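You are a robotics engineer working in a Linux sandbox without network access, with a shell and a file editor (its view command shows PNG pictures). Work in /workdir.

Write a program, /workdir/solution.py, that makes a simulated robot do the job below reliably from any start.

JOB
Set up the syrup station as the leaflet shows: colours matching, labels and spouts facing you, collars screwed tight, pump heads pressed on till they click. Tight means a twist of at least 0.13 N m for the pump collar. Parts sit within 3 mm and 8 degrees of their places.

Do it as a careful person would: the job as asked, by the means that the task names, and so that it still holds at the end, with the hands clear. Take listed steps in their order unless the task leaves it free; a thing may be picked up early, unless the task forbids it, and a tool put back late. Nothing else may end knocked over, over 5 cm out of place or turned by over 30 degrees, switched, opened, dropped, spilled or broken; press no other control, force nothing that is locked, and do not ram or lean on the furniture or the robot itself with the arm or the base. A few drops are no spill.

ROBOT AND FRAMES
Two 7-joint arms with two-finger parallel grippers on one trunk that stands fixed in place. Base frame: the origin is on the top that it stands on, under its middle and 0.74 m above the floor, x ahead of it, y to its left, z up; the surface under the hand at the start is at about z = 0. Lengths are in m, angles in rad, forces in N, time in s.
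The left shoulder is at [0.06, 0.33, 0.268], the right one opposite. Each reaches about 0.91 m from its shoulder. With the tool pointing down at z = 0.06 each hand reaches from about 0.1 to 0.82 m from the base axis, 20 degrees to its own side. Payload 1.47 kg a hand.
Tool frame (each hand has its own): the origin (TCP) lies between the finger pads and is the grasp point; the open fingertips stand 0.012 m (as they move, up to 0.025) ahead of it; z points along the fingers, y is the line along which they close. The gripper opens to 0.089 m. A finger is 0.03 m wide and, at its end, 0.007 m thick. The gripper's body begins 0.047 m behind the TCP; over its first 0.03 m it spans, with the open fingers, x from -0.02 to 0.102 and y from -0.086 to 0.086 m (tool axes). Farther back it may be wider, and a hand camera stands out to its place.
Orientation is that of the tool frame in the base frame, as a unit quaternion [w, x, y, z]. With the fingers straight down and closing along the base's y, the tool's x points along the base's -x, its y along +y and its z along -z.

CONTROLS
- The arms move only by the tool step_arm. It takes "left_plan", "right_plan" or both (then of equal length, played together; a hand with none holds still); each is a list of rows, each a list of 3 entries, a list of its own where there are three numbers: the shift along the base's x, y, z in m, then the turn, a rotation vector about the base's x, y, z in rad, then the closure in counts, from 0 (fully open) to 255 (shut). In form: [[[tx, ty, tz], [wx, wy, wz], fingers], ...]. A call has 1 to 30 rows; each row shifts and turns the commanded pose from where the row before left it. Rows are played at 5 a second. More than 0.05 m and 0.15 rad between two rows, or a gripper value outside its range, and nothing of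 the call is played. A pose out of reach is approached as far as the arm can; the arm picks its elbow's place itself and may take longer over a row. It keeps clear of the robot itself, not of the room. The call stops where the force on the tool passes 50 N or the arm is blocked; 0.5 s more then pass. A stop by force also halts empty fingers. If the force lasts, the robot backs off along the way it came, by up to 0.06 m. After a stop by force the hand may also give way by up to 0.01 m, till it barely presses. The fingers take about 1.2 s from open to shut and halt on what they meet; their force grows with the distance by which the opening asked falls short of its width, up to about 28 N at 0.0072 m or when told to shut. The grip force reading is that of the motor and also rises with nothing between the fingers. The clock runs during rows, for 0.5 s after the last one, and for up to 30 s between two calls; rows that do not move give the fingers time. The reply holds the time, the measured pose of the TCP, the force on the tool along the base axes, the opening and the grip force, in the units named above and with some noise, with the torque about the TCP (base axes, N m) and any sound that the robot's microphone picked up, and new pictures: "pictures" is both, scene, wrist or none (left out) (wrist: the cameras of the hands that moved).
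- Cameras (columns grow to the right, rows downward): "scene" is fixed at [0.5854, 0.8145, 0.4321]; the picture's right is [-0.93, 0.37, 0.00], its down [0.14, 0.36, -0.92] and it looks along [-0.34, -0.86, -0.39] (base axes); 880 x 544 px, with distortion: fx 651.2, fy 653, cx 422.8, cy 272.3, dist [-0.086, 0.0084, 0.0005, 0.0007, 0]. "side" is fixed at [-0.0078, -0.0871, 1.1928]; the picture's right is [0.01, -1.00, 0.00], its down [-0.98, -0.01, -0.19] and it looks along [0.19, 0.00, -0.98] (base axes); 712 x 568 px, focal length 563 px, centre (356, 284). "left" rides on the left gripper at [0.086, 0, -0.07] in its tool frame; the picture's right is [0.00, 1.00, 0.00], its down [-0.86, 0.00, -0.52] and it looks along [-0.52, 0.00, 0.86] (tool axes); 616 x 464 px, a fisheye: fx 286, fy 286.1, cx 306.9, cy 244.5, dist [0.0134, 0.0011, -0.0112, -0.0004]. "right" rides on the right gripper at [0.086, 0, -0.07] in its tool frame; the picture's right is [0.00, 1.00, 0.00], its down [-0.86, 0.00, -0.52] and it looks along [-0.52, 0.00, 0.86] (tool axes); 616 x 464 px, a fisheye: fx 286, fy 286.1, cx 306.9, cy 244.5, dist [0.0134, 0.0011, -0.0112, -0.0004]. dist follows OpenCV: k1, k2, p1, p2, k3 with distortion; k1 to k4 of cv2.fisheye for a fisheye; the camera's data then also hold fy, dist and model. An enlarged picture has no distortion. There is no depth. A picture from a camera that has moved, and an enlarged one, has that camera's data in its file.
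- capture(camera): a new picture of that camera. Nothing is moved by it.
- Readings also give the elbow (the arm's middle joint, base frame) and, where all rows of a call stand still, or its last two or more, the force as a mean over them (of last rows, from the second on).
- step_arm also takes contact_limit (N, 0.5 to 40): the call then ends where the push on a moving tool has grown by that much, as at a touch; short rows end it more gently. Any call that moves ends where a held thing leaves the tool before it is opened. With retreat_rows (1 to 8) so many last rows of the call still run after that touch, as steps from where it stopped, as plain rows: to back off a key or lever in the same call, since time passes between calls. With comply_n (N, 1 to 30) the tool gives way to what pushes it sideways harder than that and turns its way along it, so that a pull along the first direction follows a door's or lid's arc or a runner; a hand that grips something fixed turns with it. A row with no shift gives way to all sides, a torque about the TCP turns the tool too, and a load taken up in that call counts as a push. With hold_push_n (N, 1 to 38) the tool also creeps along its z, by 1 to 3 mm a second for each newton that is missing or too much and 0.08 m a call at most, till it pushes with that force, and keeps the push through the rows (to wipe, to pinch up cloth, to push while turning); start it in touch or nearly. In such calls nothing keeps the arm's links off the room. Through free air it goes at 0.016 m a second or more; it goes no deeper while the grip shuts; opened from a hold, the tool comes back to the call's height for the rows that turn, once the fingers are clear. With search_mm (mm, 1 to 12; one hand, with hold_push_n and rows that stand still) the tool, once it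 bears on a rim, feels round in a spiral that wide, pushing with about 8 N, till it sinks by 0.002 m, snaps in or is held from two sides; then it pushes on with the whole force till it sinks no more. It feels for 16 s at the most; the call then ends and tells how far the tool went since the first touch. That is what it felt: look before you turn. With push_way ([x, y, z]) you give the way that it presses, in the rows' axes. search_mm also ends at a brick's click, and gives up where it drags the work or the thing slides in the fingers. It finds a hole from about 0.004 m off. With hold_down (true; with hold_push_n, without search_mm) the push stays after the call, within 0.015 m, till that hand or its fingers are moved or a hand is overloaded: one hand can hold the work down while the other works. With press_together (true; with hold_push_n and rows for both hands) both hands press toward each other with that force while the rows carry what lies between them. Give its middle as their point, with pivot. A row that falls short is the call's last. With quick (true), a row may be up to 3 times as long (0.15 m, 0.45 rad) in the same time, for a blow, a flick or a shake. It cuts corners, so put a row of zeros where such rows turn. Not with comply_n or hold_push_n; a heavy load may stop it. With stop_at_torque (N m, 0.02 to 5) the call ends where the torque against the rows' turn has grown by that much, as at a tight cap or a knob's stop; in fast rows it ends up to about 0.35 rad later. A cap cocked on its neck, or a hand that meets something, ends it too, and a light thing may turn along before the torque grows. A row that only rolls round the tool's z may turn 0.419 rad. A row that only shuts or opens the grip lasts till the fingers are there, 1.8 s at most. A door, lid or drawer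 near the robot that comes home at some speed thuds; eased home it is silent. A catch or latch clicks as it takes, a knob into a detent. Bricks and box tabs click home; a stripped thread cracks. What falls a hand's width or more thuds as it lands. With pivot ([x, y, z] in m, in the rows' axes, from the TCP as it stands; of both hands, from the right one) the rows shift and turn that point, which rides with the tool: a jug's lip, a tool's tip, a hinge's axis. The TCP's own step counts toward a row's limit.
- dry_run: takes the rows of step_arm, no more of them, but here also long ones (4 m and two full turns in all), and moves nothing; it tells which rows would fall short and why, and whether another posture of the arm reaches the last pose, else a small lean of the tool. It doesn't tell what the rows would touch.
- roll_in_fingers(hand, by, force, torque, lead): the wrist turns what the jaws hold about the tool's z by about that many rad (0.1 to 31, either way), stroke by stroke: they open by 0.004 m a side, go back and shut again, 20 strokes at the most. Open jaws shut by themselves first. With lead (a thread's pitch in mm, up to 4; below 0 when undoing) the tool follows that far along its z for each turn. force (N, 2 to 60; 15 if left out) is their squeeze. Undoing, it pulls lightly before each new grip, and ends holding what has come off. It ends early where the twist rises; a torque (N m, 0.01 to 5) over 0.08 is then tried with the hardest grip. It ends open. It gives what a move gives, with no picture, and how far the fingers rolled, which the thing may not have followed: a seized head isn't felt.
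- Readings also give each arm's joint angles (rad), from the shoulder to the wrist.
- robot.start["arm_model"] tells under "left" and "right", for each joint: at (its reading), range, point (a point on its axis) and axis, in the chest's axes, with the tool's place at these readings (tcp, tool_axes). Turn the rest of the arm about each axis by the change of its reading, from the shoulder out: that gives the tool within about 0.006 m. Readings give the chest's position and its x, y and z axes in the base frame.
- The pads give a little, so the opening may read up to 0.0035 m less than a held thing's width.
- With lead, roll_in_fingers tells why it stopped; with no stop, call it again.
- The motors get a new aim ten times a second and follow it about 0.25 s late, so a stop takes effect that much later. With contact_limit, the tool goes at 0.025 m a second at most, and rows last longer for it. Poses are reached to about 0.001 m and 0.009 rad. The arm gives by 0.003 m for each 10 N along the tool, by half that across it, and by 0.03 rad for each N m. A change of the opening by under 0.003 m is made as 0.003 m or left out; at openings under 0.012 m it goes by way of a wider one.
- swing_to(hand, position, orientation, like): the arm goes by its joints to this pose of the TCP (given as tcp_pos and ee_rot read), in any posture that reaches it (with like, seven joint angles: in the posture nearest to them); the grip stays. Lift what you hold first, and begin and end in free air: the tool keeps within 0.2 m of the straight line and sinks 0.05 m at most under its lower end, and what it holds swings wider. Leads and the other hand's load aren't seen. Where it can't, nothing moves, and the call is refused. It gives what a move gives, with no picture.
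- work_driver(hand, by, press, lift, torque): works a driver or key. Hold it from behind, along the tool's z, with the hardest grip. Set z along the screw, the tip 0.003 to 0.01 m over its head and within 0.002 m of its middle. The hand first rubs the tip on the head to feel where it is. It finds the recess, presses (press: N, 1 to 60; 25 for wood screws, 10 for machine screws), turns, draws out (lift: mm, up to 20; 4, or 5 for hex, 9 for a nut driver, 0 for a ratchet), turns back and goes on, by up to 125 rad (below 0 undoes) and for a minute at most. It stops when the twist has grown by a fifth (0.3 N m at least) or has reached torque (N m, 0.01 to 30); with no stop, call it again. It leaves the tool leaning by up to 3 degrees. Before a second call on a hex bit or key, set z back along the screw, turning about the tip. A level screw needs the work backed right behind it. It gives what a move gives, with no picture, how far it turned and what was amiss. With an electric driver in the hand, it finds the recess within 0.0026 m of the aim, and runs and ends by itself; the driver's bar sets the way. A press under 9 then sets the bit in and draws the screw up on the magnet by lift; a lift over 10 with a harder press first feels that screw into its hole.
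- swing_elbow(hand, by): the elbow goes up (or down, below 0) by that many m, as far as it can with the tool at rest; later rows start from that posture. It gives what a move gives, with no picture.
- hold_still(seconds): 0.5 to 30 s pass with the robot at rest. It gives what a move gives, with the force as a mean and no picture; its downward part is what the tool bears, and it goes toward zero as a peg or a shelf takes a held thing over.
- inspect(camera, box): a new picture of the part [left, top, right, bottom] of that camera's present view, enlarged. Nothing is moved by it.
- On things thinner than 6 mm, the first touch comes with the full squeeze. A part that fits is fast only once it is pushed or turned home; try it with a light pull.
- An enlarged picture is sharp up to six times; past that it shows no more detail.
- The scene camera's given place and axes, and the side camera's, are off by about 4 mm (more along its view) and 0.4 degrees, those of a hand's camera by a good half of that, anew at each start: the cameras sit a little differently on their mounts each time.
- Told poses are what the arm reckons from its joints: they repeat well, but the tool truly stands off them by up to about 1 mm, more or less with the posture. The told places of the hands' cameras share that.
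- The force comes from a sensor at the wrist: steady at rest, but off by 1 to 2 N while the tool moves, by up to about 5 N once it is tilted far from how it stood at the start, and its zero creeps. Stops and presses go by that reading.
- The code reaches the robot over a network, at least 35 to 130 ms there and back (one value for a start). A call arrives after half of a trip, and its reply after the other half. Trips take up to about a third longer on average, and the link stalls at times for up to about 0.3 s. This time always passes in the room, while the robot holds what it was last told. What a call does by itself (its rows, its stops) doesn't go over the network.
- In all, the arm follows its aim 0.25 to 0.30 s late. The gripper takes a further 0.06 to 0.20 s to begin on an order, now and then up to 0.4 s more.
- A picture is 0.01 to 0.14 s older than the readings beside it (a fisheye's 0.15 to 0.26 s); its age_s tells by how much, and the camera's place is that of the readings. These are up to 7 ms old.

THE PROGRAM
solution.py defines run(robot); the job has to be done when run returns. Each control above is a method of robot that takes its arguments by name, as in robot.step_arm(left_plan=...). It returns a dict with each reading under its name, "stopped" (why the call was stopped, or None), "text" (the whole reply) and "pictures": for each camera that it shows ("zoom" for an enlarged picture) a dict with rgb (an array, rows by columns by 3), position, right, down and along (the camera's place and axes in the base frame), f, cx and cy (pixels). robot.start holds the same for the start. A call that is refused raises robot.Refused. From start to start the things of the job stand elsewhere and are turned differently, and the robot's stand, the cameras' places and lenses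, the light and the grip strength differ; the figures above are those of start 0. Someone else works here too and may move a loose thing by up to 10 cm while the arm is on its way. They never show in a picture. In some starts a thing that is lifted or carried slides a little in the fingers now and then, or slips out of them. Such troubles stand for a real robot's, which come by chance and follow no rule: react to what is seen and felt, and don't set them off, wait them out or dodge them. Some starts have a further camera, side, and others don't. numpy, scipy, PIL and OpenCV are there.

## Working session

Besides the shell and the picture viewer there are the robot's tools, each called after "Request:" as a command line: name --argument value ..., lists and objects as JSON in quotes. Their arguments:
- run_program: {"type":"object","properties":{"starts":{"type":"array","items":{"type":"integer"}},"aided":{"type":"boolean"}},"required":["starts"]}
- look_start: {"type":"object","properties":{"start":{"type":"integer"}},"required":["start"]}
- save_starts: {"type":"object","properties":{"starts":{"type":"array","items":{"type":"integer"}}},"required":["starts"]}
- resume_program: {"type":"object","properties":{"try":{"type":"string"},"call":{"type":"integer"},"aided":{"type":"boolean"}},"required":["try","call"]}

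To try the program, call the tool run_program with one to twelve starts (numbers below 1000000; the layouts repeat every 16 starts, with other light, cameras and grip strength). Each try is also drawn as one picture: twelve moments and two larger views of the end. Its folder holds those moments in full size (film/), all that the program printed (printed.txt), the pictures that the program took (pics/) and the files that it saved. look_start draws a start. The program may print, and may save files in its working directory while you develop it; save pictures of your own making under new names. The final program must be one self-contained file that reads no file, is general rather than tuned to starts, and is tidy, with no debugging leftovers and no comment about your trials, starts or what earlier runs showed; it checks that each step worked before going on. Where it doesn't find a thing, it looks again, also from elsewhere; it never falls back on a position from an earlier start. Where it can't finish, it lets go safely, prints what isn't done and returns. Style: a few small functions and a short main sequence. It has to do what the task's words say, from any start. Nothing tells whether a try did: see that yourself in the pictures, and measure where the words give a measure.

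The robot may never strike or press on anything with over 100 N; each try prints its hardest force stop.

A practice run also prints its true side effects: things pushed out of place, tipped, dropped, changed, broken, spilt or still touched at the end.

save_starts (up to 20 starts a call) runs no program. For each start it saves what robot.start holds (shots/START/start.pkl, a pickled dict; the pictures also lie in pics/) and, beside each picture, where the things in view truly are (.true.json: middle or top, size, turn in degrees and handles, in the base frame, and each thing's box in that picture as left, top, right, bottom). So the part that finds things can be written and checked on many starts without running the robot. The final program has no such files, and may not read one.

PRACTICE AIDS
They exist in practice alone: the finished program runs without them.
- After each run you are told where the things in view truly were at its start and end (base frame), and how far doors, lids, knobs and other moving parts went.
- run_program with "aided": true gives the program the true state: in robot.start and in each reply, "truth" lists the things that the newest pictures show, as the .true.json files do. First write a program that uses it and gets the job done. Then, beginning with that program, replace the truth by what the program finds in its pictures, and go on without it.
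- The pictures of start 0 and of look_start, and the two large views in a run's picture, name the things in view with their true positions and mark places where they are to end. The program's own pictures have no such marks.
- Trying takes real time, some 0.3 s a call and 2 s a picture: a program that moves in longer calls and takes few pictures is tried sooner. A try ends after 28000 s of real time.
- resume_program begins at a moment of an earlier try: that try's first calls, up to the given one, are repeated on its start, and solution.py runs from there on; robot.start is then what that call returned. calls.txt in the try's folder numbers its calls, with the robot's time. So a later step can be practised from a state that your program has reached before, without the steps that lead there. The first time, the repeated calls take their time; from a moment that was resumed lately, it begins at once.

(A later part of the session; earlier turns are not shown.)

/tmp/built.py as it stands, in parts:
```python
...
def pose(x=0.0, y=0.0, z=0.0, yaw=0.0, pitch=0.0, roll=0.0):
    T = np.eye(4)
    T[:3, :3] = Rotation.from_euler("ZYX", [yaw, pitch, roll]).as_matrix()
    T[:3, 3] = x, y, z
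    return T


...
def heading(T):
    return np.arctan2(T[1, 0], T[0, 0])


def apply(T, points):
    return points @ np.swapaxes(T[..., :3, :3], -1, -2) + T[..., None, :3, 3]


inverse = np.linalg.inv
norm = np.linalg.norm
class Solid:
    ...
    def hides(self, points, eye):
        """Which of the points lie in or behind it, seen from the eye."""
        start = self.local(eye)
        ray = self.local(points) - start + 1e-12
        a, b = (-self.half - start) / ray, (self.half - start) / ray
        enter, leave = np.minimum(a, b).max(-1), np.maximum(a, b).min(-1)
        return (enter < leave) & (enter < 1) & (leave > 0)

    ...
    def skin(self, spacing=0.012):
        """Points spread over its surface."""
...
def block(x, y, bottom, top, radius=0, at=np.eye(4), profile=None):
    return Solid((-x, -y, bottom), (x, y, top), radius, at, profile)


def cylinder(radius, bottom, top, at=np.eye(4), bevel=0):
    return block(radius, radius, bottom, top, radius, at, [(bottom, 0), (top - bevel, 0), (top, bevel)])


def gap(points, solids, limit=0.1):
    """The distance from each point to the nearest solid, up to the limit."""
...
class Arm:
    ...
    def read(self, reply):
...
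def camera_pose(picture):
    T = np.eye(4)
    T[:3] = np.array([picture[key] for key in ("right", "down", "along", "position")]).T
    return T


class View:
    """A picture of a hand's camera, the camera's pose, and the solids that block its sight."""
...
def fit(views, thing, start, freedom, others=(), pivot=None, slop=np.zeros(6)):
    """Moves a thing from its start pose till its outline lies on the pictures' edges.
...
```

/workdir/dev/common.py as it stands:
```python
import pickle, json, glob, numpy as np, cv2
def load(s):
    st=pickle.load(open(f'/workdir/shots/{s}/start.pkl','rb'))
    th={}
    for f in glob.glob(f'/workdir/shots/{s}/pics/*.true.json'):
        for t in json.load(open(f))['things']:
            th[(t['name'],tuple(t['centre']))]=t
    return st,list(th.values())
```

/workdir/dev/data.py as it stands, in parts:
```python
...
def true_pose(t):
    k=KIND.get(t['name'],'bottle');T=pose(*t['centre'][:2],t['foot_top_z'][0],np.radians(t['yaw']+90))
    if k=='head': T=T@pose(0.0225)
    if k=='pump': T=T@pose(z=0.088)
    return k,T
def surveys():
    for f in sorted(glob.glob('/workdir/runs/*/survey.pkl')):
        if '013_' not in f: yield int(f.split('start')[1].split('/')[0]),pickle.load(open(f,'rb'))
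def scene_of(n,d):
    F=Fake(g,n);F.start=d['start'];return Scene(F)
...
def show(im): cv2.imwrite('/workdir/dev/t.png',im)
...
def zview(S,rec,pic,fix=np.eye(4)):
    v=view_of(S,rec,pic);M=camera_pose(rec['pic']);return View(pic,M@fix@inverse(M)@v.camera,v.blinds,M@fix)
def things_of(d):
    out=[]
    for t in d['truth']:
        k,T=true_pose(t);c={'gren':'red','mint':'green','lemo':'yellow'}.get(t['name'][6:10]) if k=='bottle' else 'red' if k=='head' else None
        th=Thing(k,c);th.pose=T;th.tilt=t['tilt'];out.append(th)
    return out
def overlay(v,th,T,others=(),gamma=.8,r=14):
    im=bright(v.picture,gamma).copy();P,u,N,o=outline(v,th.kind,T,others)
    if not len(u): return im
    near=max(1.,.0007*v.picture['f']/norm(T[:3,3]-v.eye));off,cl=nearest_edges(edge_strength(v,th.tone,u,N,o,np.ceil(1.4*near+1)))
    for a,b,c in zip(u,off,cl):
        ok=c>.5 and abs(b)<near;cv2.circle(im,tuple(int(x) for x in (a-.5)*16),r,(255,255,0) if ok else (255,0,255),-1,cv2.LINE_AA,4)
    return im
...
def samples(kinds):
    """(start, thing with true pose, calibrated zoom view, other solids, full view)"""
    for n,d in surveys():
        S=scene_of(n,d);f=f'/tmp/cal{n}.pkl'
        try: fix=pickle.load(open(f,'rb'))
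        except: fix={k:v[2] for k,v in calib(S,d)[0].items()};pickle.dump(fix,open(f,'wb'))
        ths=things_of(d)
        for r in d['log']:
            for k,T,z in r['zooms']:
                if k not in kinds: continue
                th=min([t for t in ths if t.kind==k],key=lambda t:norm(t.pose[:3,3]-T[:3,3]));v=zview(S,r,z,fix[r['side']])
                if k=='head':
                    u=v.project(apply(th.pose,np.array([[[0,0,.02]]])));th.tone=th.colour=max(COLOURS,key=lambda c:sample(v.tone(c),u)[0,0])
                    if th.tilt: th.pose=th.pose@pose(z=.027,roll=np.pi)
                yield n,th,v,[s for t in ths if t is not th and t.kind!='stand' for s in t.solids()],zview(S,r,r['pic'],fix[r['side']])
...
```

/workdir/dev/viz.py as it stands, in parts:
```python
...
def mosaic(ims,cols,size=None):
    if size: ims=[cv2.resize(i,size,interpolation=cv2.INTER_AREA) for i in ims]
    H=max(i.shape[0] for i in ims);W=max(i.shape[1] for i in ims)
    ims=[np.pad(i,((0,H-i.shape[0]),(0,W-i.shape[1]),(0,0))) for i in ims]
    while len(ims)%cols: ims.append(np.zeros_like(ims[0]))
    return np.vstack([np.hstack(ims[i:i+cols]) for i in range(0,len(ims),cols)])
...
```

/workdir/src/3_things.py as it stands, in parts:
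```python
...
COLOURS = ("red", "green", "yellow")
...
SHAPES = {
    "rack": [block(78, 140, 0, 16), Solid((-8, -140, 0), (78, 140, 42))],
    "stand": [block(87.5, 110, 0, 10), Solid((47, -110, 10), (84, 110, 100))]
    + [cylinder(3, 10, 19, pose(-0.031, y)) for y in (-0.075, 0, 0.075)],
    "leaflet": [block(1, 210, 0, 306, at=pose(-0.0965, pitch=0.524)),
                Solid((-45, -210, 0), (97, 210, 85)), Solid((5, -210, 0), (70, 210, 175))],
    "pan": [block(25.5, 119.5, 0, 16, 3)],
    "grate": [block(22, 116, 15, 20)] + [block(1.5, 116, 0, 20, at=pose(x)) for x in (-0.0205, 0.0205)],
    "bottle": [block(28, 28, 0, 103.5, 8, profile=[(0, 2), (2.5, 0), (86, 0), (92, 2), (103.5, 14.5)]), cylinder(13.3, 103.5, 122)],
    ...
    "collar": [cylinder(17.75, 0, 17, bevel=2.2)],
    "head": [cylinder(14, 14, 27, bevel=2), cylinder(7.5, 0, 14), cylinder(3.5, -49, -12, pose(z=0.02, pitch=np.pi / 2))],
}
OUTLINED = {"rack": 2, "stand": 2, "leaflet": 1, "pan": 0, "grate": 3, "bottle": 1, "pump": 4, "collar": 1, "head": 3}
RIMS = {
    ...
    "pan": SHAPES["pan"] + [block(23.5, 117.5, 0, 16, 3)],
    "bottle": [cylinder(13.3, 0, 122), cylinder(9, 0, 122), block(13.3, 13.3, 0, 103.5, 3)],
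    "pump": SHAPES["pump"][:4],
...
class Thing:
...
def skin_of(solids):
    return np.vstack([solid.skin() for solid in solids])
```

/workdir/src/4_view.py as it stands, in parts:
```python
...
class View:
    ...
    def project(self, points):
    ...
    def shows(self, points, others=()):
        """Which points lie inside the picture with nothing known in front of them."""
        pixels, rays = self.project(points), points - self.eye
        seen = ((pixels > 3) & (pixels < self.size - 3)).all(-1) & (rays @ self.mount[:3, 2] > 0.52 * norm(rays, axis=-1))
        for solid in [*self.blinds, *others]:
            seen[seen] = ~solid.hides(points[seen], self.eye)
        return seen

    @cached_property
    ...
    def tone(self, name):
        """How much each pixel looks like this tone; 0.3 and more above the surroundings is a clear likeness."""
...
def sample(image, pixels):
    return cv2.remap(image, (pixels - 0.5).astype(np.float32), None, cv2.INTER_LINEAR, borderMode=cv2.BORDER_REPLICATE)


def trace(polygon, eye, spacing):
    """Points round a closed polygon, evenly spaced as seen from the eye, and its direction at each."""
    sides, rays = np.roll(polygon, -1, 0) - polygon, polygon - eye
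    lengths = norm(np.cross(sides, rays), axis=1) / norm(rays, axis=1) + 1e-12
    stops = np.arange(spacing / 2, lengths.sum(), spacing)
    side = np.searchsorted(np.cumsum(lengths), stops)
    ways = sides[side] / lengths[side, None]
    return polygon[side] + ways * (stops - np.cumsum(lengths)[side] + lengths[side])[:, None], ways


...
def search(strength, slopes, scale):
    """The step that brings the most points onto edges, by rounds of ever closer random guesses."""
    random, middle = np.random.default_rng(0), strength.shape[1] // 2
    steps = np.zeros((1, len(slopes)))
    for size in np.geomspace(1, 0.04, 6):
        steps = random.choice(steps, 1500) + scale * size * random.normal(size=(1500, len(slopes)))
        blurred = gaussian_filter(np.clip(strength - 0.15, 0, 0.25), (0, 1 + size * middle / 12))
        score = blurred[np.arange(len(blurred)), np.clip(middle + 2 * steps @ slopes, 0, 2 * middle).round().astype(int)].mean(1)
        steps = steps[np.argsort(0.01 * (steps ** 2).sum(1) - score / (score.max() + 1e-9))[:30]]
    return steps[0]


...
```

View /workdir/dev/t.png

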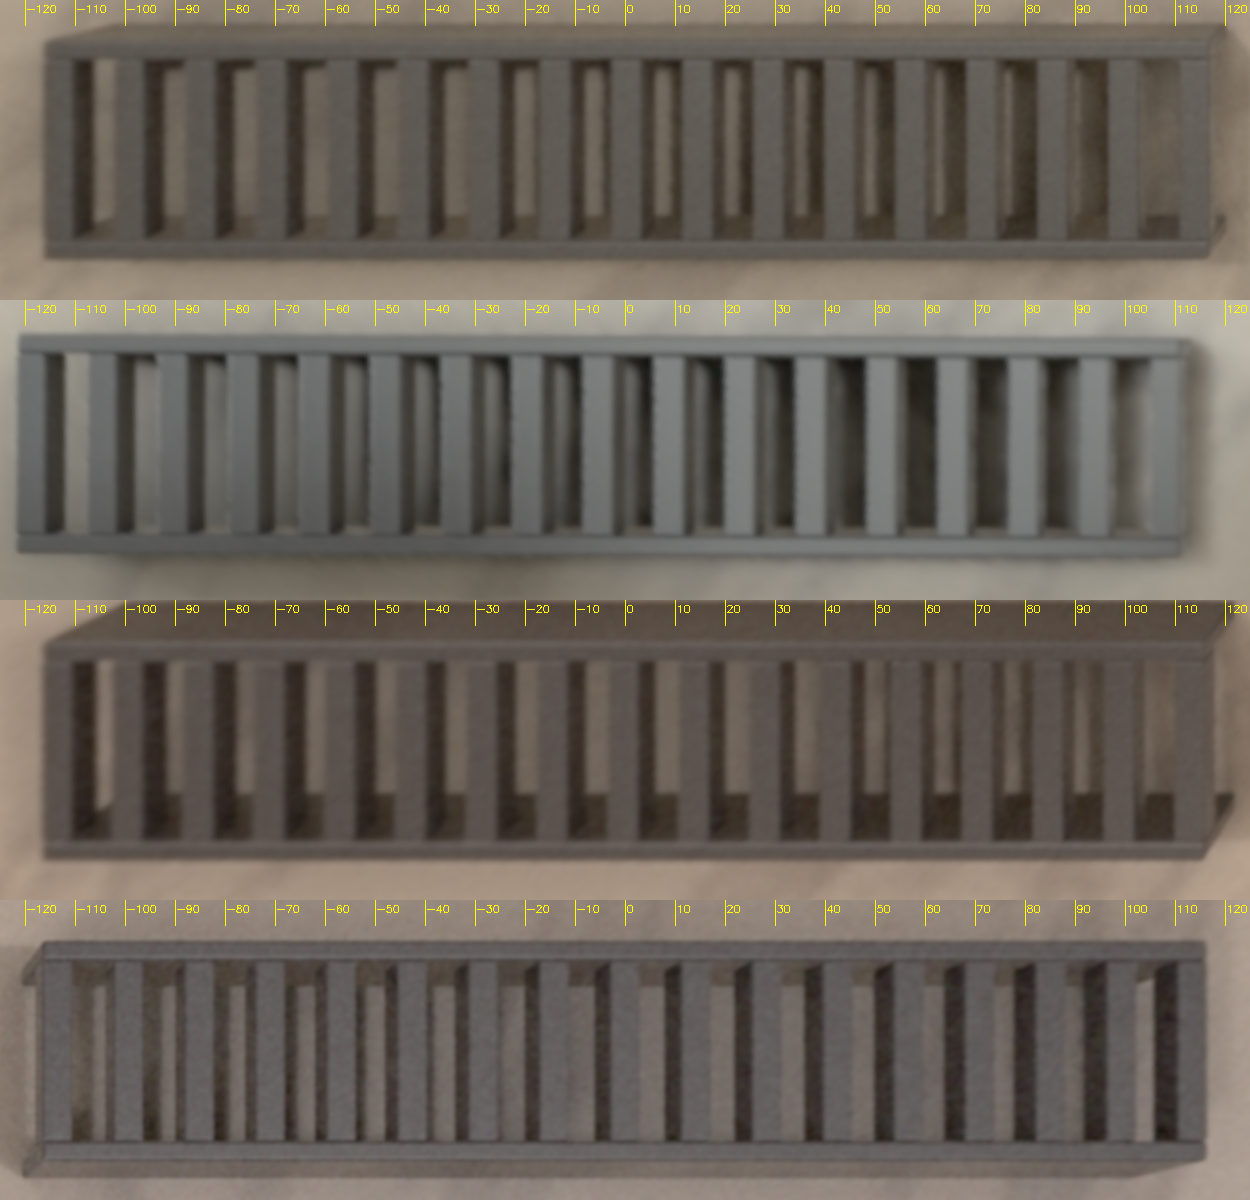

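```bash
cd /workdir; python - <<'E'
s=open('src/3_things.py').read()
s=s.replace('''[block(1.5, 116, 0, 20, at=pose(x)) for x in (-0.0205, 0.0205)]''','''[block(2, 116, 0, 20, at=pose(x)) for x in (-0.02, 0.02)]''')
s=s.replace('''cylinder(3.5, -49, -12, pose(z=0.02, pitch=np.pi / 2))],''','''cylinder(3.5, 12, 48, pose(z=0.0198, pitch=-np.pi / 2)),
             cylinder(3.5, 0, 12.5, pose(-0.048, 0, 0.0198, pitch=-2.39))],''').replace('"head": 3}','"head": 4}')
s=s.replace('''    "bottle": [cylinder(13.3, 0, 122)''','''    "grate": [block(18, 3, 0, 20, at=pose(y=y)) for y in np.linspace(-0.113, 0.113, 17)],
    "bottle": [cylinder(13.3, 0, 122)''')
s=s.replace('''TONES =''','''SYMMETRY = {"pan": 2, "grate": 2, "bottle": 4, "pump": 24, "collar": 24}
TONES =''')
open('src/3_things.py','w').write(s)
s=open('src/4_view.py').read()
s=s.replace('''        pixels, rays = self.project(points), points - self.eye
        seen = ((pixels > 3) & (pixels < self.size - 3)).all(-1) & (rays @ self.mount[:3, 2] > 0.52 * norm(rays, axis=-1))
        for solid in [*self.blinds, *others]:
            seen[seen] = ~solid.hides(points[seen], self.eye)
        return seen
''','''        pixels, rays = self.project(points), (points - self.eye) / norm(points - self.eye, axis=-1, keepdims=True)
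        seen = ((pixels > 3) & (pixels < self.size - 3)).all(-1) & (rays @ self.mount[:3, 2] > 0.52)
        for solid in [*self.blinds, *others]:
            centre = solid.frame[:3, 3] - self.eye
            near = seen & ((rays @ centre) ** 2 > centre @ centre - solid.half @ solid.half)
            if near.any():
                seen[near] = ~solid.hides(points[near], self.eye)
        return seen
''')
s=s.replace("0.01 * (steps ** 2)","0.004 * (steps ** 2)")
s=s.replace('''def trace(''','''def spots(view, thing, others):
    """Poses on the table at which the picture has this thing's tone and shape, with their contrast, the best first."""
    solids = SHAPES[thing.kind]
    size, height = norm(skin_of(solids)[:, :2], axis=1).max(), skin_of(solids)[:, 2].max()
    cell = np.clip(size / 20, 0.003, 0.01)
    square = lambda half: np.stack(np.meshgrid(*[cell * np.arange(-int(half / cell), int(half / cell) + 1)] * 2, 0), -1)[:, :, 0]
    table, patch = square(0.5) + view.eye * [1, 1, 0], square(size + 5 * cell)
    layers = {}
    for level in (0.1 * height, 0.8 * height):
        points = table + [0, 0, level]
        seen = view.shows(points, others) & (norm(table - view.eye, axis=2) < 0.66 + size)
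        layers[level] = np.float32(np.dstack([seen * sample(view.tone(thing.tone), view.project(points)), seen]))
    yaws, contrasts = np.arange(0, 2 * np.pi / SYMMETRY.get(thing.kind, 1), 0.17), []
    for yaw in yaws:
        gaps = {level: gap(apply(pose(z=level, yaw=-yaw), patch), solids) / cell for level in layers}
        means = []
        for low, high in ((-np.inf, 0.3), (1, 4)):
            kernels = {level: np.float32((low < gaps[level]) & (gaps[level] < high)) for level in layers}
            sums = sum(cv2.filter2D(layers[level], -1, kernels[level], borderType=cv2.BORDER_CONSTANT) for level in layers)
            shown = sums[..., 1] / sum(kernel.sum() for kernel in kernels.values())
            means.append((sums[..., 0] / (sums[..., 1] + 1e-3), shown))
        (inside, shown), (around, shown_around) = means
        contrasts.append((inside - around) * (shown > 0.6) * (shown_around > 0.35) * np.sqrt(np.abs(shown)))
    best, turn = np.max(contrasts, 0), np.argmax(contrasts, 0)
    peaks = np.argwhere((best == maximum_filter(best, int(size / cell) + 5)) & (best > 0.05))
    return sorted(((best[i, j], pose(*table[i, j], yaws[turn[i, j]])) for i, j in peaks), key=lambda spot: -spot[0])


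def trace(''')
open('src/4_view.py','w').write(s)
E
cd dev; cat > t_spots.py <<'E'
from data import *
import time
kinds=sys.argv[1].split(',');stride=int(sys.argv[2]) if len(sys.argv)>2 else 1
order=['rack','stand','leaflet','bottle','grate','pan','head','collar'];R={};tm={}
for n,d in surveys():
    S=scene_of(n,d);fix=pickle.load(open(f'/tmp/cal{n}.pkl','rb'));ths=things_of(d)
    for i,r in list(enumerate(d['log']))[n%stride::stride]:
        v=zview(S,r,r['pic'],fix[r['side']])
        for k in kinds:
            oth=[s for t in ths if t.kind in order[:order.index(k)] for s in (t.solids()[1:] if t.kind=='stand' and k in('head','collar') else t.solids())]
            alloth=lambda th:[s for t in ths if t is not th for s in (t.solids()[1:] if t.kind=='stand' else t.solids())]
            for c in (COLOURS if k in('bottle','head') else [None]):
                t0=time.time();sp=spots(v,Thing(k,c),oth);tm.setdefault(k,[]).append(time.time()-t0)
                cand=[t for t in ths if t.kind==k and (k!='bottle' or t.colour==c)];used=set()
                for rank,(q,T) in enumerate(sp):
                    e=[norm((T-t.pose)[:2,3]) for t in cand] or [9];j=int(np.argmin(e))
                    if e[j]<{'leaflet':.12,'rack':.05,'stand':.05,'pan':.04,'grate':.04}.get(k,.025) and j not in used:
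                        used.add(j);p=2*np.pi/SYMMETRY.get(k,1);a=(heading(inverse(cand[j].pose)@T)+p/2)%p-p/2
                        R.setdefault(k,dict(hit=[],false=[],miss=[]))['hit'].append((q,e[j]*1e3,abs(np.degrees(a)),rank,n,i))
                    else: R.setdefault(k,dict(hit=[],false=[],miss=[]))['false'].append((q,n,i,*T[:2,3]))
                for j,t in enumerate(cand):
                    if j not in used and k!='head' and norm(t.pose[:3,3]-v.eye)<.64 and v.shows(skin_of(t.solids()),alloth(t)).mean()>.75: R.setdefault(k,dict(hit=[],false=[],miss=[]))['miss'].append((n,i))
for k,r in R.items():
    h=np.array(r['hit']);f=np.array(sorted(r['false'])[::-1]).reshape(-1,5)
    print(k,'views',len(tm[k]),'time %.2f'%np.mean(tm[k]),'hits',len(h),'q',np.percentile(h[:,0],[0,5,25,50]),'err',np.percentile(h[:,1],[50,90,100]),'yaw',np.percentile(h[:,2],[50,75,90,100]),'rank>0',(h[:,3]>0).sum(),'miss',r['miss'])
    print('   false >.1/.15/.2/.3/.4',[(f[:,0]>x).sum() for x in(.1,.15,.2,.3,.4)],f[:4].round(2).tolist())
E
export OMP_NUM_THREADS=1 OPENBLAS_NUM_THREADS=1; (time python t_spots.py rack,stand,leaflet,grate,pan,collar 2) > /tmp/a.txt 2>&1 & time python t_spots.py bottle,head 3; wait; cat /tmp/a.txt
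```

```text
bottle views 108 time 0.46 hits 45 q [0.075 0.099 0.16  0.214] err [ 7.416 14.853 24.432] yaw [10.    21.337 27.956 37.   ] rank>0 0 miss [(16, 1), (17, 8)]
   false >.1/.15/.2/.3/.4 [np.int64(56), np.int64(10), np.int64(0), np.int64(0), np.int64(0)] [[0.19, 23.0, 5.0, 0.12, 0.21], [0.19, 23.0, 2.0, 0.42, 0.15], [0.18, 16.0, 7.0, 0.43, 0.3], [0.18, 26.0, 5.0, 0.47, 0.39]]
head views 108 time 1.59 hits 57 q [0.069 0.198 0.373 0.421] err [ 2.855 11.543 15.262] yaw [  3.988   5.91   51.21  178.935] rank>0 2 miss []
   false >.1/.15/.2/.3/.4 [np.int64(30), np.int64(26), np.int64(18), np.int64(5), np.int64(2)] [[0.42, 20.0, 2.0, 0.2, -0.22], [0.41, 20.0, 8.0, 0.2, -0.23], [0.35, 16.0, 7.0, 0.46, 0.36], [0.34, 26.0, 5.0, 0.47, 0.33]]
rack views 56 time 0.31 hits 29 q [0.272 0.354 0.418 0.453] err [ 5.588 13.077 28.089] yaw [  0.    174.935 178.636 178.636] rank>0 0 miss []
   false >.1/.15/.2/.3/.4 [np.int64(65), np.int64(41), np.int64(39), np.int64(18), np.int64(0)] [[0.37, 20.0, 12.0, 0.28, -0.48], [0.36, 20.0, 8.0, 0.22, -0.37], [0.35, 17.0, 7.0, 0.16, -0.04], [0.35, 21.0, 13.0, 0.2, -0.1]]
stand views 56 time 0.37 hits 32 q [0.234 0.295 0.341 0.376] err [ 5.461 14.404 42.064] yaw [ 52.181 177.325 179.347 179.675] rank>0 0 miss [(17, 11)]
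   false >.1/.15/.2/.3/.4 [np.int64(24), np.int64(5), np.int64(1), np.int64(1), np.int64(0)] [[0.36, 17.0, 11.0, 0.24, -0.07], [0.19, 17.0, 1.0, 0.89, -0.16], [0.19, 21.0, 1.0, 0.9, -0.09], [0.19, 21.0, 1.0, 0.88, -0.2]]
leaflet views 56 time 0.28 hits 9 q [0.23  0.245 0.293 0.307] err [103.949 116.497 116.539] yaw [ 42.     80.961 136.922 144.714] rank>0 6 miss [(16, 0), (16, 2), (18, 0), (18, 2), (18, 8), (19, 9), (20, 0), (21, 9), (23, 7), (26, 0)]
   false >.1/.15/.2/.3/.4 [np.int64(224), np.int64(206), np.int64(158), np.int64(56), np.int64(13)] [[0.53, 21.0, 7.0, 0.69, 0.53], [0.49, 17.0, 1.0, 0.68, 0.47], [0.49, 17.0, 7.0, 0.67, 0.52], [0.48, 21.0, 1.0, 0.8, 0.47]]
grate views 56 time 0.24 hits 27 q [0.336 0.495 0.546 0.601] err [ 3.897  8.366 29.024] yaw [3.364 3.415 4.415 6.74 ] rank>0 1 miss []
   false >.1/.15/.2/.3/.4 [np.int64(355), np.int64(241), np.int64(120), np.int64(30), np.int64(16)] [[0.59, 23.0, 5.0, 0.49, 0.61], [0.55, 21.0, 3.0, 0.91, 0.59], [0.55, 21.0, 3.0, 0.74, 0.75], [0.54, 21.0, 1.0, 0.9, 0.56]]
pan views 56 time 0.22 hits 10 q [0.155 0.173 0.195 0.215] err [34.276 39.408 39.593] yaw [2.864 5.094 6.238 8.376] rank>0 7 miss [(16, 6), (16, 8), (17, 1), (18, 4), (19, 3), (19, 5), (20, 8), (21, 7), (23, 1), (23, 3), (23, 5), (26, 6), (26, 8)]
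   false >.1/.15/.2/.3/.4 [np.int64(583), np.int64(397), np.int64(172), np.int64(35), np.int64(8)] [[0.43, 21.0, 5.0, 0.74, 0.76], [0.42, 19.0, 5.0, 0.64, 0.67], [0.42, 23.0, 5.0, 0.49, 0.61], [0.41, 21.0, 3.0, 0.91, 0.59]]
collar views 56 time 0.19 hits 86 q [0.257 0.325 0.597 0.679] err [ 1.921 12.328 22.12 ] yaw [4. 6. 6. 7.] rank>0 49 miss []
   false >.1/.15/.2/.3/.4 [np.int64(1467), np.int64(708), np.int64(395), np.int64(157), np.int64(73)] [[0.87, 21.0, 3.0, 0.71, 0.78], [0.85, 21.0, 5.0, 0.71, 0.8], [0.78, 17.0, 3.0, 0.71, 0.78], [0.78, 23.0, 5.0, 0.16, 0.61]]

real	1m31.624s
user	1m29.967s
sys	0m1.082s
real	3m41.917s
user	5m9.937s
sys	0m2.441s
```

```bash
cd /workdir/dev; export OMP_NUM_THREADS=1 OPENBLAS_NUM_THREADS=1
python - <<'E'
from data import *
for n in range(16):
    st,th=load(n);P={}
    for t in th:
        k,T=true_pose(t);P.setdefault(k,[]).append(T)
    R=P['rack'][0];f=lambda T:(np.r_[(inverse(R)@T)[:2,3],np.degrees(heading(inverse(R)@T))]).round(2)
    allp=np.array([(inverse(R)@T)[:2,3] for k in('pan','grate','bottle','head','collar') for T in P.get(k,[])])
    print(n,R[:2,3].round(2),round(np.degrees(heading(R))),'leaflet',f(P['leaflet'][0]) if 'leaflet' in P else None,'stand',f(P['stand'][0]) if 'stand' in P else None,'parts',allp.min(0).round(2),allp.max(0).round(2),'start',np.round(st['left_tcp_pos'],2),np.round(st['right_tcp_pos'],2))
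out=[]
for n,d in surveys():
    S=scene_of(n,d);fix=pickle.load(open(f'/tmp/cal{n}.pkl','rb'));ths=things_of(d)
    lf=[t for t in ths if t.kind=='leaflet']
    if not lf: continue
    lf=lf[0];oth=[s for t in ths if t is not lf for s in t.solids()]
    vs=[zview(S,r,r['pic'],fix[r['side']]) for r in d['log']];vis=[v.shows(lf.solids()[0].skin(.03),oth).mean() for v in vs];print(n,np.round(vis,2))
    for i in np.argsort(vis)[-2:]: out.append(overlay(vs[i],lf,lf.pose,oth))
show(cv2.resize(mosaic(out[:12],4),None,fx=.75,fy=.75,interpolation=cv2.INTER_AREA))
E
```

```text
0 [ 0.31 -0.05] 0 leaflet [ 0.27 -0.05 -1.  ] stand None parts [-0.24 -0.48] [0.24 0.44] start [0.39 0.06 0.32] [ 0.29 -0.66  0.29]
1 [0.4  0.17] -45 leaflet [ 0.28 -0.03  3.  ] stand None parts [-0.3  -0.43] [0.14 0.37] start [0.35 0.41 0.34] [0.46 0.02 0.29]Traceback (most recent call last):
  File "<stdin>", line 6, in <module>
KeyError: 'rack'
```

View /workdir/dev/t.png

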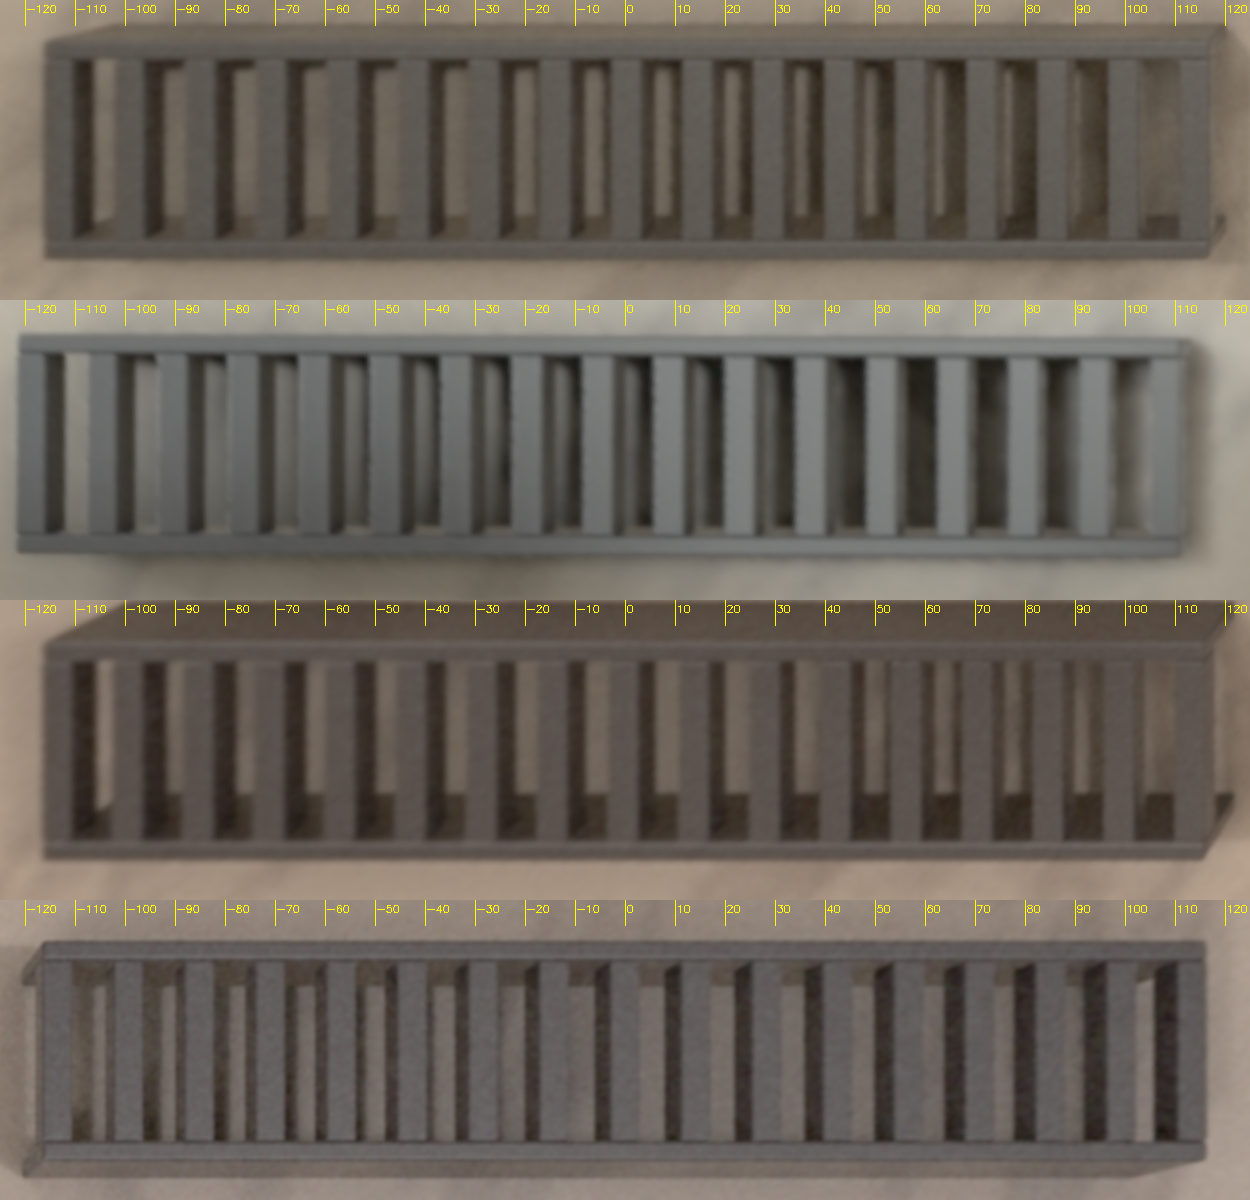

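```bash
cd /workdir/dev; export OMP_NUM_THREADS=1 OPENBLAS_NUM_THREADS=1; cat plan.py | head -30; ls ../shots ../shots/2/pics; python - <<'E'
from data import *
from collections import Counter
SV=dict(surveys())
for n in range(16):
    st,th=load(n);c=Counter(true_pose(t)[0] for t in th);print(n,len(th),{k:c[k] for k,m in dict(rack=1,stand=1,leaflet=1,pan=1,grate=1,bottle=3,pump=3,collar=3,head=3).items() if c[k]!=m},[len(d['truth']) for m,d in SV.items() if m%16==n])
E
ls ../runs; cat ../runs/014_start16/printed.txt | head -20; ls ../runs/014_start16
```

```text
from common import *
from viz import mosaic
S=270
def px(x,y): return (int(255-y*S),int(270-x*S))
def draw(th,s):
    im=np.full((320,480,3),235,np.uint8)
    for c,r in (((.06,.33),.063),((.06,-.33),.063),((0,0),.048)): cv2.circle(im,px(*c),int(r*S),(120,120,120),-1)
    for t in th:
        n=t['name'];c=t['centre'];sz=t['size'];a=np.radians(t['yaw'])
        col={'drip pan':(200,160,160),'drip grate':(30,30,30),'syrup rack':(40,90,160),'pump stand':(60,140,190),'leaflet':(255,255,255),'syrup pump':(255,0,255),'pump collar':(0,0,0),'pump head':(255,0,0)}.get(n,(0,0,200) if 'gren' in n else (0,160,0) if 'mint' in n else (0,200,230))
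        R=np.array([[np.cos(a),-np.sin(a)],[np.sin(a),np.cos(a)]])
        P=np.array([[1,1],[1,-1],[-1,-1],[-1,1]])*np.array(sz[:2])/2@R.T+c[:2]
        cv2.polylines(im,[np.array([px(*p) for p in P])],True,col if n!='leaflet' else (150,150,0),2)
    cv2.putText(im,str(s),(5,25),0,.9,(0,0,0),2);cv2.rectangle(im,(0,0),(479,319),(0,0,0))
    return im
if __name__=='__main__':
    cv2.imwrite('t.png',mosaic([draw(load(s)[1],s) for s in range(16)],4))
    for t in load(0)[1]: print(t)
../shots:
0
1
10
11
12
13
14
15
2
3
4
5
6
7
8
9

../shots/2/pics:
000_left.json
000_left.png
000_left.true.json
000_right.json
000_right.png
000_right.true.json
000_scene.json
000_scene.png
000_scene.true.json
000_side.json
000_side.png
000_side.true.json
0 16 {'stand': 0} [17]
1 16 {'stand': 0} [17]
2 16 {'rack': 0} [17]
3 16 {'leaflet': 0} [17]
4 16 {'leaflet': 0} [17]
5 16 {'stand': 0} [17]
6 16 {'rack': 0} []
7 16 {'rack': 0} [17]
8 16 {'rack': 0} []
9 16 {'stand': 0} []
10 16 {'stand': 0} [17]
11 16 {'rack': 0} []
12 16 {'rack': 0} []
13 16 {'leaflet': 0} []
14 16 {'rack': 0} []
15 16 {'stand': 0} []
002_start1
003_start0
004_start0
004_start4
005_start0
006_start14
007_start14
008_start14
009_start14
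010_start14
011_start14
012_start13
013_start16
013_start17
013_start18
013_start19
014_start16
014_start17
014_start18
014_start19
014_start20
014_start21
014_start22
014_start23
014_start24
014_start26
014_start27
014_start29
unseen 0.06364922206506365 things 17 zoomed 14
calls.txt
film
film.png
pics
printed.txt
solution.py
survey.pkl
```

```bash
cd /workdir/dev; export OMP_NUM_THREADS=1 OPENBLAS_NUM_THREADS=1; cat > mk_layouts.py <<'E'
from data import *
SV={m%16:d for m,d in surveys()};out={}
for n in range(16):
    st,th=load(n);ths=things_of(SV[n] if n in SV else dict(truth=th));have={t.kind for t in ths}
    def add(k,T): t=Thing(k);t.pose=T;t.tilt=0;ths.append(t)
    if 'stand' not in have:
        p=np.array(sorted([t.pose[:2,3] for t in ths if t.kind=='pump'],key=lambda p:p[1]));d=p[2]-p[0]
        add('stand',pose(*p[1],0,np.arctan2(d[1],d[0])-np.pi/2)@pose(-.0655))
    if 'rack' not in have:
        best=(0,None)
        for c in('side','left','right'):
            if c not in st['pictures']: continue
            pic=st['pictures'][c];v=View(pic,camera_pose(pic),[]);lf=[t for t in ths if t.kind=='leaflet'][0]
            for x in(.212,.312):
                T,q,_=fit([v],Thing('rack'),pose(x,lf.pose[1,3]),np.array([.004,.04,0,0,0,.01]))
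                if q>best[0]: best=(q,T)
        print(n,'rack fit',best[0],best[1][:2,3]);add('rack',best[1])
    R=[t for t in ths if t.kind=='rack'][0].pose
    if 'leaflet' not in have: add('leaflet',R@pose(.28))
    for t in ths:
        if t.kind=='head' and t.tilt: t.pose=t.pose@pose(-.045,0,.027,np.pi,0,np.pi)
    out[n]=[(t.kind,t.colour,t.pose) for t in ths]
    f=lambda k:[(np.r_[(inverse(R)@t.pose)[:2,3],np.degrees(heading(inverse(R)@t.pose))]).round(2) for t in ths if t.kind==k][0]
    allp=np.array([(inverse(R)@t.pose)[:2,3] for t in ths if t.kind in('pan','grate','bottle','head','collar')])
    print(n,R[:2,3].round(2),round(np.degrees(heading(R))),'leaflet',f('leaflet'),'stand',f('stand'),'parts',allp.min(0).round(2),allp.max(0).round(2),'start',np.round(st['left_tcp_pos'],2),np.round(st['right_tcp_pos'],2))
pickle.dump(out,open('layouts.pkl','wb'))
out=[]
for n,d in surveys():
    S=scene_of(n,d);fix=pickle.load(open(f'/tmp/cal{n}.pkl','rb'));ths=things_of(d)
    lf=[t for t in ths if t.kind=='leaflet'][0];oth=[s for t in ths if t is not lf for s in t.solids()]
    vs=[zview(S,r,r['pic'],fix[r['side']]) for r in d['log']];vis=[v.shows(lf.solids()[0].skin(.03),oth).mean() for v in vs];print(n,np.round(vis,2))
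    for i in np.argsort(vis)[-2:]: out.append(overlay(vs[i],lf,lf.pose,oth))
show(cv2.resize(mosaic(out[:12],4),None,fx=.75,fy=.75,interpolation=cv2.INTER_AREA))
E
python mk_layouts.py
```

```text
0 [ 0.31 -0.05] 0 leaflet [ 0.27 -0.05 -1.  ] stand [-0.05 -0.29  0.  ] parts [-0.24 -0.48] [0.24 0.44] start [0.39 0.06 0.32] [ 0.29 -0.66  0.29]
1 [0.4  0.17] -45 leaflet [ 0.28 -0.03  3.  ] stand [ 0.   -0.28  2.  ] parts [-0.3  -0.43] [0.14 0.37] start [0.35 0.41 0.34] [0.46 0.02 0.29]
2 [ 0.31 -0.25] 0 leaflet [ 0.28  0.04 -2.  ] stand [-0.15 -0.29  3.  ] parts [-0.26 -0.34] [0.17 0.5 ] start [ 0.46 -0.01  0.34] [ 0.07 -0.73  0.35]
3 [0.31 0.  ] 0 leaflet [ 0.32 -0.02 -1.  ] stand [-0.03 -0.29 -2.  ] parts [-0.27 -0.45] [0.24 0.41] start [0.4  0.24 0.3 ] [ 0.36 -0.14  0.31]
4 [ 0.31 -0.05] 0 leaflet [ 0.31  0.06 -1.  ] stand [-0.06 -0.34 -5.  ] parts [-0.27 -0.28] [0.17 0.49] start [0.39 0.06 0.35] [ 0.48 -0.38  0.3 ]
5 [0.4  0.17] -45 leaflet [ 0.29 -0.04 -7.  ] stand [  0.02  -0.34 -15.  ] parts [-0.27 -0.34] [0.14 0.4 ] start [0.43 0.45 0.25] [0.46 0.05 0.26]
6 rack fit 0.8204994 [0.312 0.248]
6 [0.31 0.25] 0 leaflet [ 0.27 -0.11 11.11] stand [-0.05 -0.3   0.11] parts [-0.25 -0.45] [0.1  0.52] start [0.07 0.73 0.32] [0.46 0.02 0.29]
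7 [ 0.31 -0.05] 0 leaflet [ 0.32  0.06 -1.  ] stand [-0.06 -0.33 14.  ] parts [-0.23 -0.4 ] [0.14 0.46] start [0.46 0.03 0.31] [ 0.49 -0.36  0.27]
8 rack fit 0.90817595 [0.208 0.249]
8 [0.21 0.25] 0 leaflet [ 0.3   0.04 -2.39] stand [-0.05 -0.29 -0.39] parts [-0.26 -0.42] [0.17 0.41] start [0.19 0.71 0.28] [0.46 0.02 0.28]
9 [0.31 0.25] 0 leaflet [ 0.31  0.01 -2.  ] stand [-0.06 -0.32 -0.38] parts [-0.23 -0.33] [0.14 0.44] start [0.39 0.4  0.28] [0.53 0.01 0.28]
10 [0.31 0.15] 0 leaflet [ 0.31  0.01 -1.  ] stand [-0.09 -0.31  8.  ] parts [-0.23 -0.37] [0.15 0.37] start [0.35 0.52 0.33] [0.46 0.   0.31]
11 rack fit 0.868761 [ 0.215 -0.249]
11 [ 0.22 -0.25] 0 leaflet [ 0.29 -0.02 -0.31] stand [ -0.11  -0.29 -11.31] parts [-0.29 -0.44] [0.18 0.43] start [ 0.39 -0.06  0.31] [ 0.07 -0.73  0.34]
12 rack fit 0.7850168 [0.311 0.25 ]
12 [0.31 0.25] 0 leaflet [ 0.25 -0.1   4.91] stand [-0.06 -0.3  -0.09] parts [-0.23 -0.5 ] [0.15 0.47] start [0.07 0.73 0.31] [0.46 0.05 0.27]
13 [0.31 0.25] 0 leaflet [0.28 0.   0.  ] stand [-0.05 -0.28 -8.  ] parts [-0.25 -0.5 ] [0.17 0.36] start [0.38 0.4  0.35] [0.39 0.05 0.31]
14 rack fit 0.852773 [0.312 0.253]
14 [0.31 0.25] 0 leaflet [ 0.3  -0.11  0.11] stand [-0.05 -0.29  0.11] parts [-0.24 -0.31] [0.21 0.38] start [0.35 0.45 0.32] [0.46 0.01 0.27]
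15 [0.31 0.15] 0 leaflet [0.32 0.06 1.  ] stand [-0.05 -0.29  0.  ] parts [-0.23 -0.47] [0.16 0.33] start [0.42 0.4  0.28] [ 0.52 -0.02  0.32]
16 [0.86 0.04 0.81 0.33 0.11 0.31 0.3  0.83 0.05 0.82 0.4  0.32 0.   0.51]
17 [0.13 0.8  0.84 0.   0.14 0.   0.63 0.12 0.86 0.84 0.07 0.2  0.31 0.  ]
18 [0.83 0.03 0.8  0.06 0.19 0.61 0.24 0.02 0.82 0.56 0.   0.   0.   0.51]
19 [0.56 0.61 0.78 0.32 0.01 0.37 0.31 0.54 0.59 0.79 0.36 0.44 0.   0.64]
20 [0.78 0.   0.56 0.38 0.   0.48 0.21 0.8  0.   0.54 0.28 0.19 0.   0.9 ]
21 [0.08 0.82 0.81 0.   0.19 0.   0.19 0.1  0.79 0.83 0.06 0.   0.19 0.3 ]
23 [0.78 0.   0.81 0.38 0.27 0.26 0.   0.84 0.   0.53 0.29 0.21 0.   0.03]
26 [0.73 0.   0.66 0.4  0.26 0.59 0.   0.81 0.   0.62 0.21 0.09 0.11 0.94]
```

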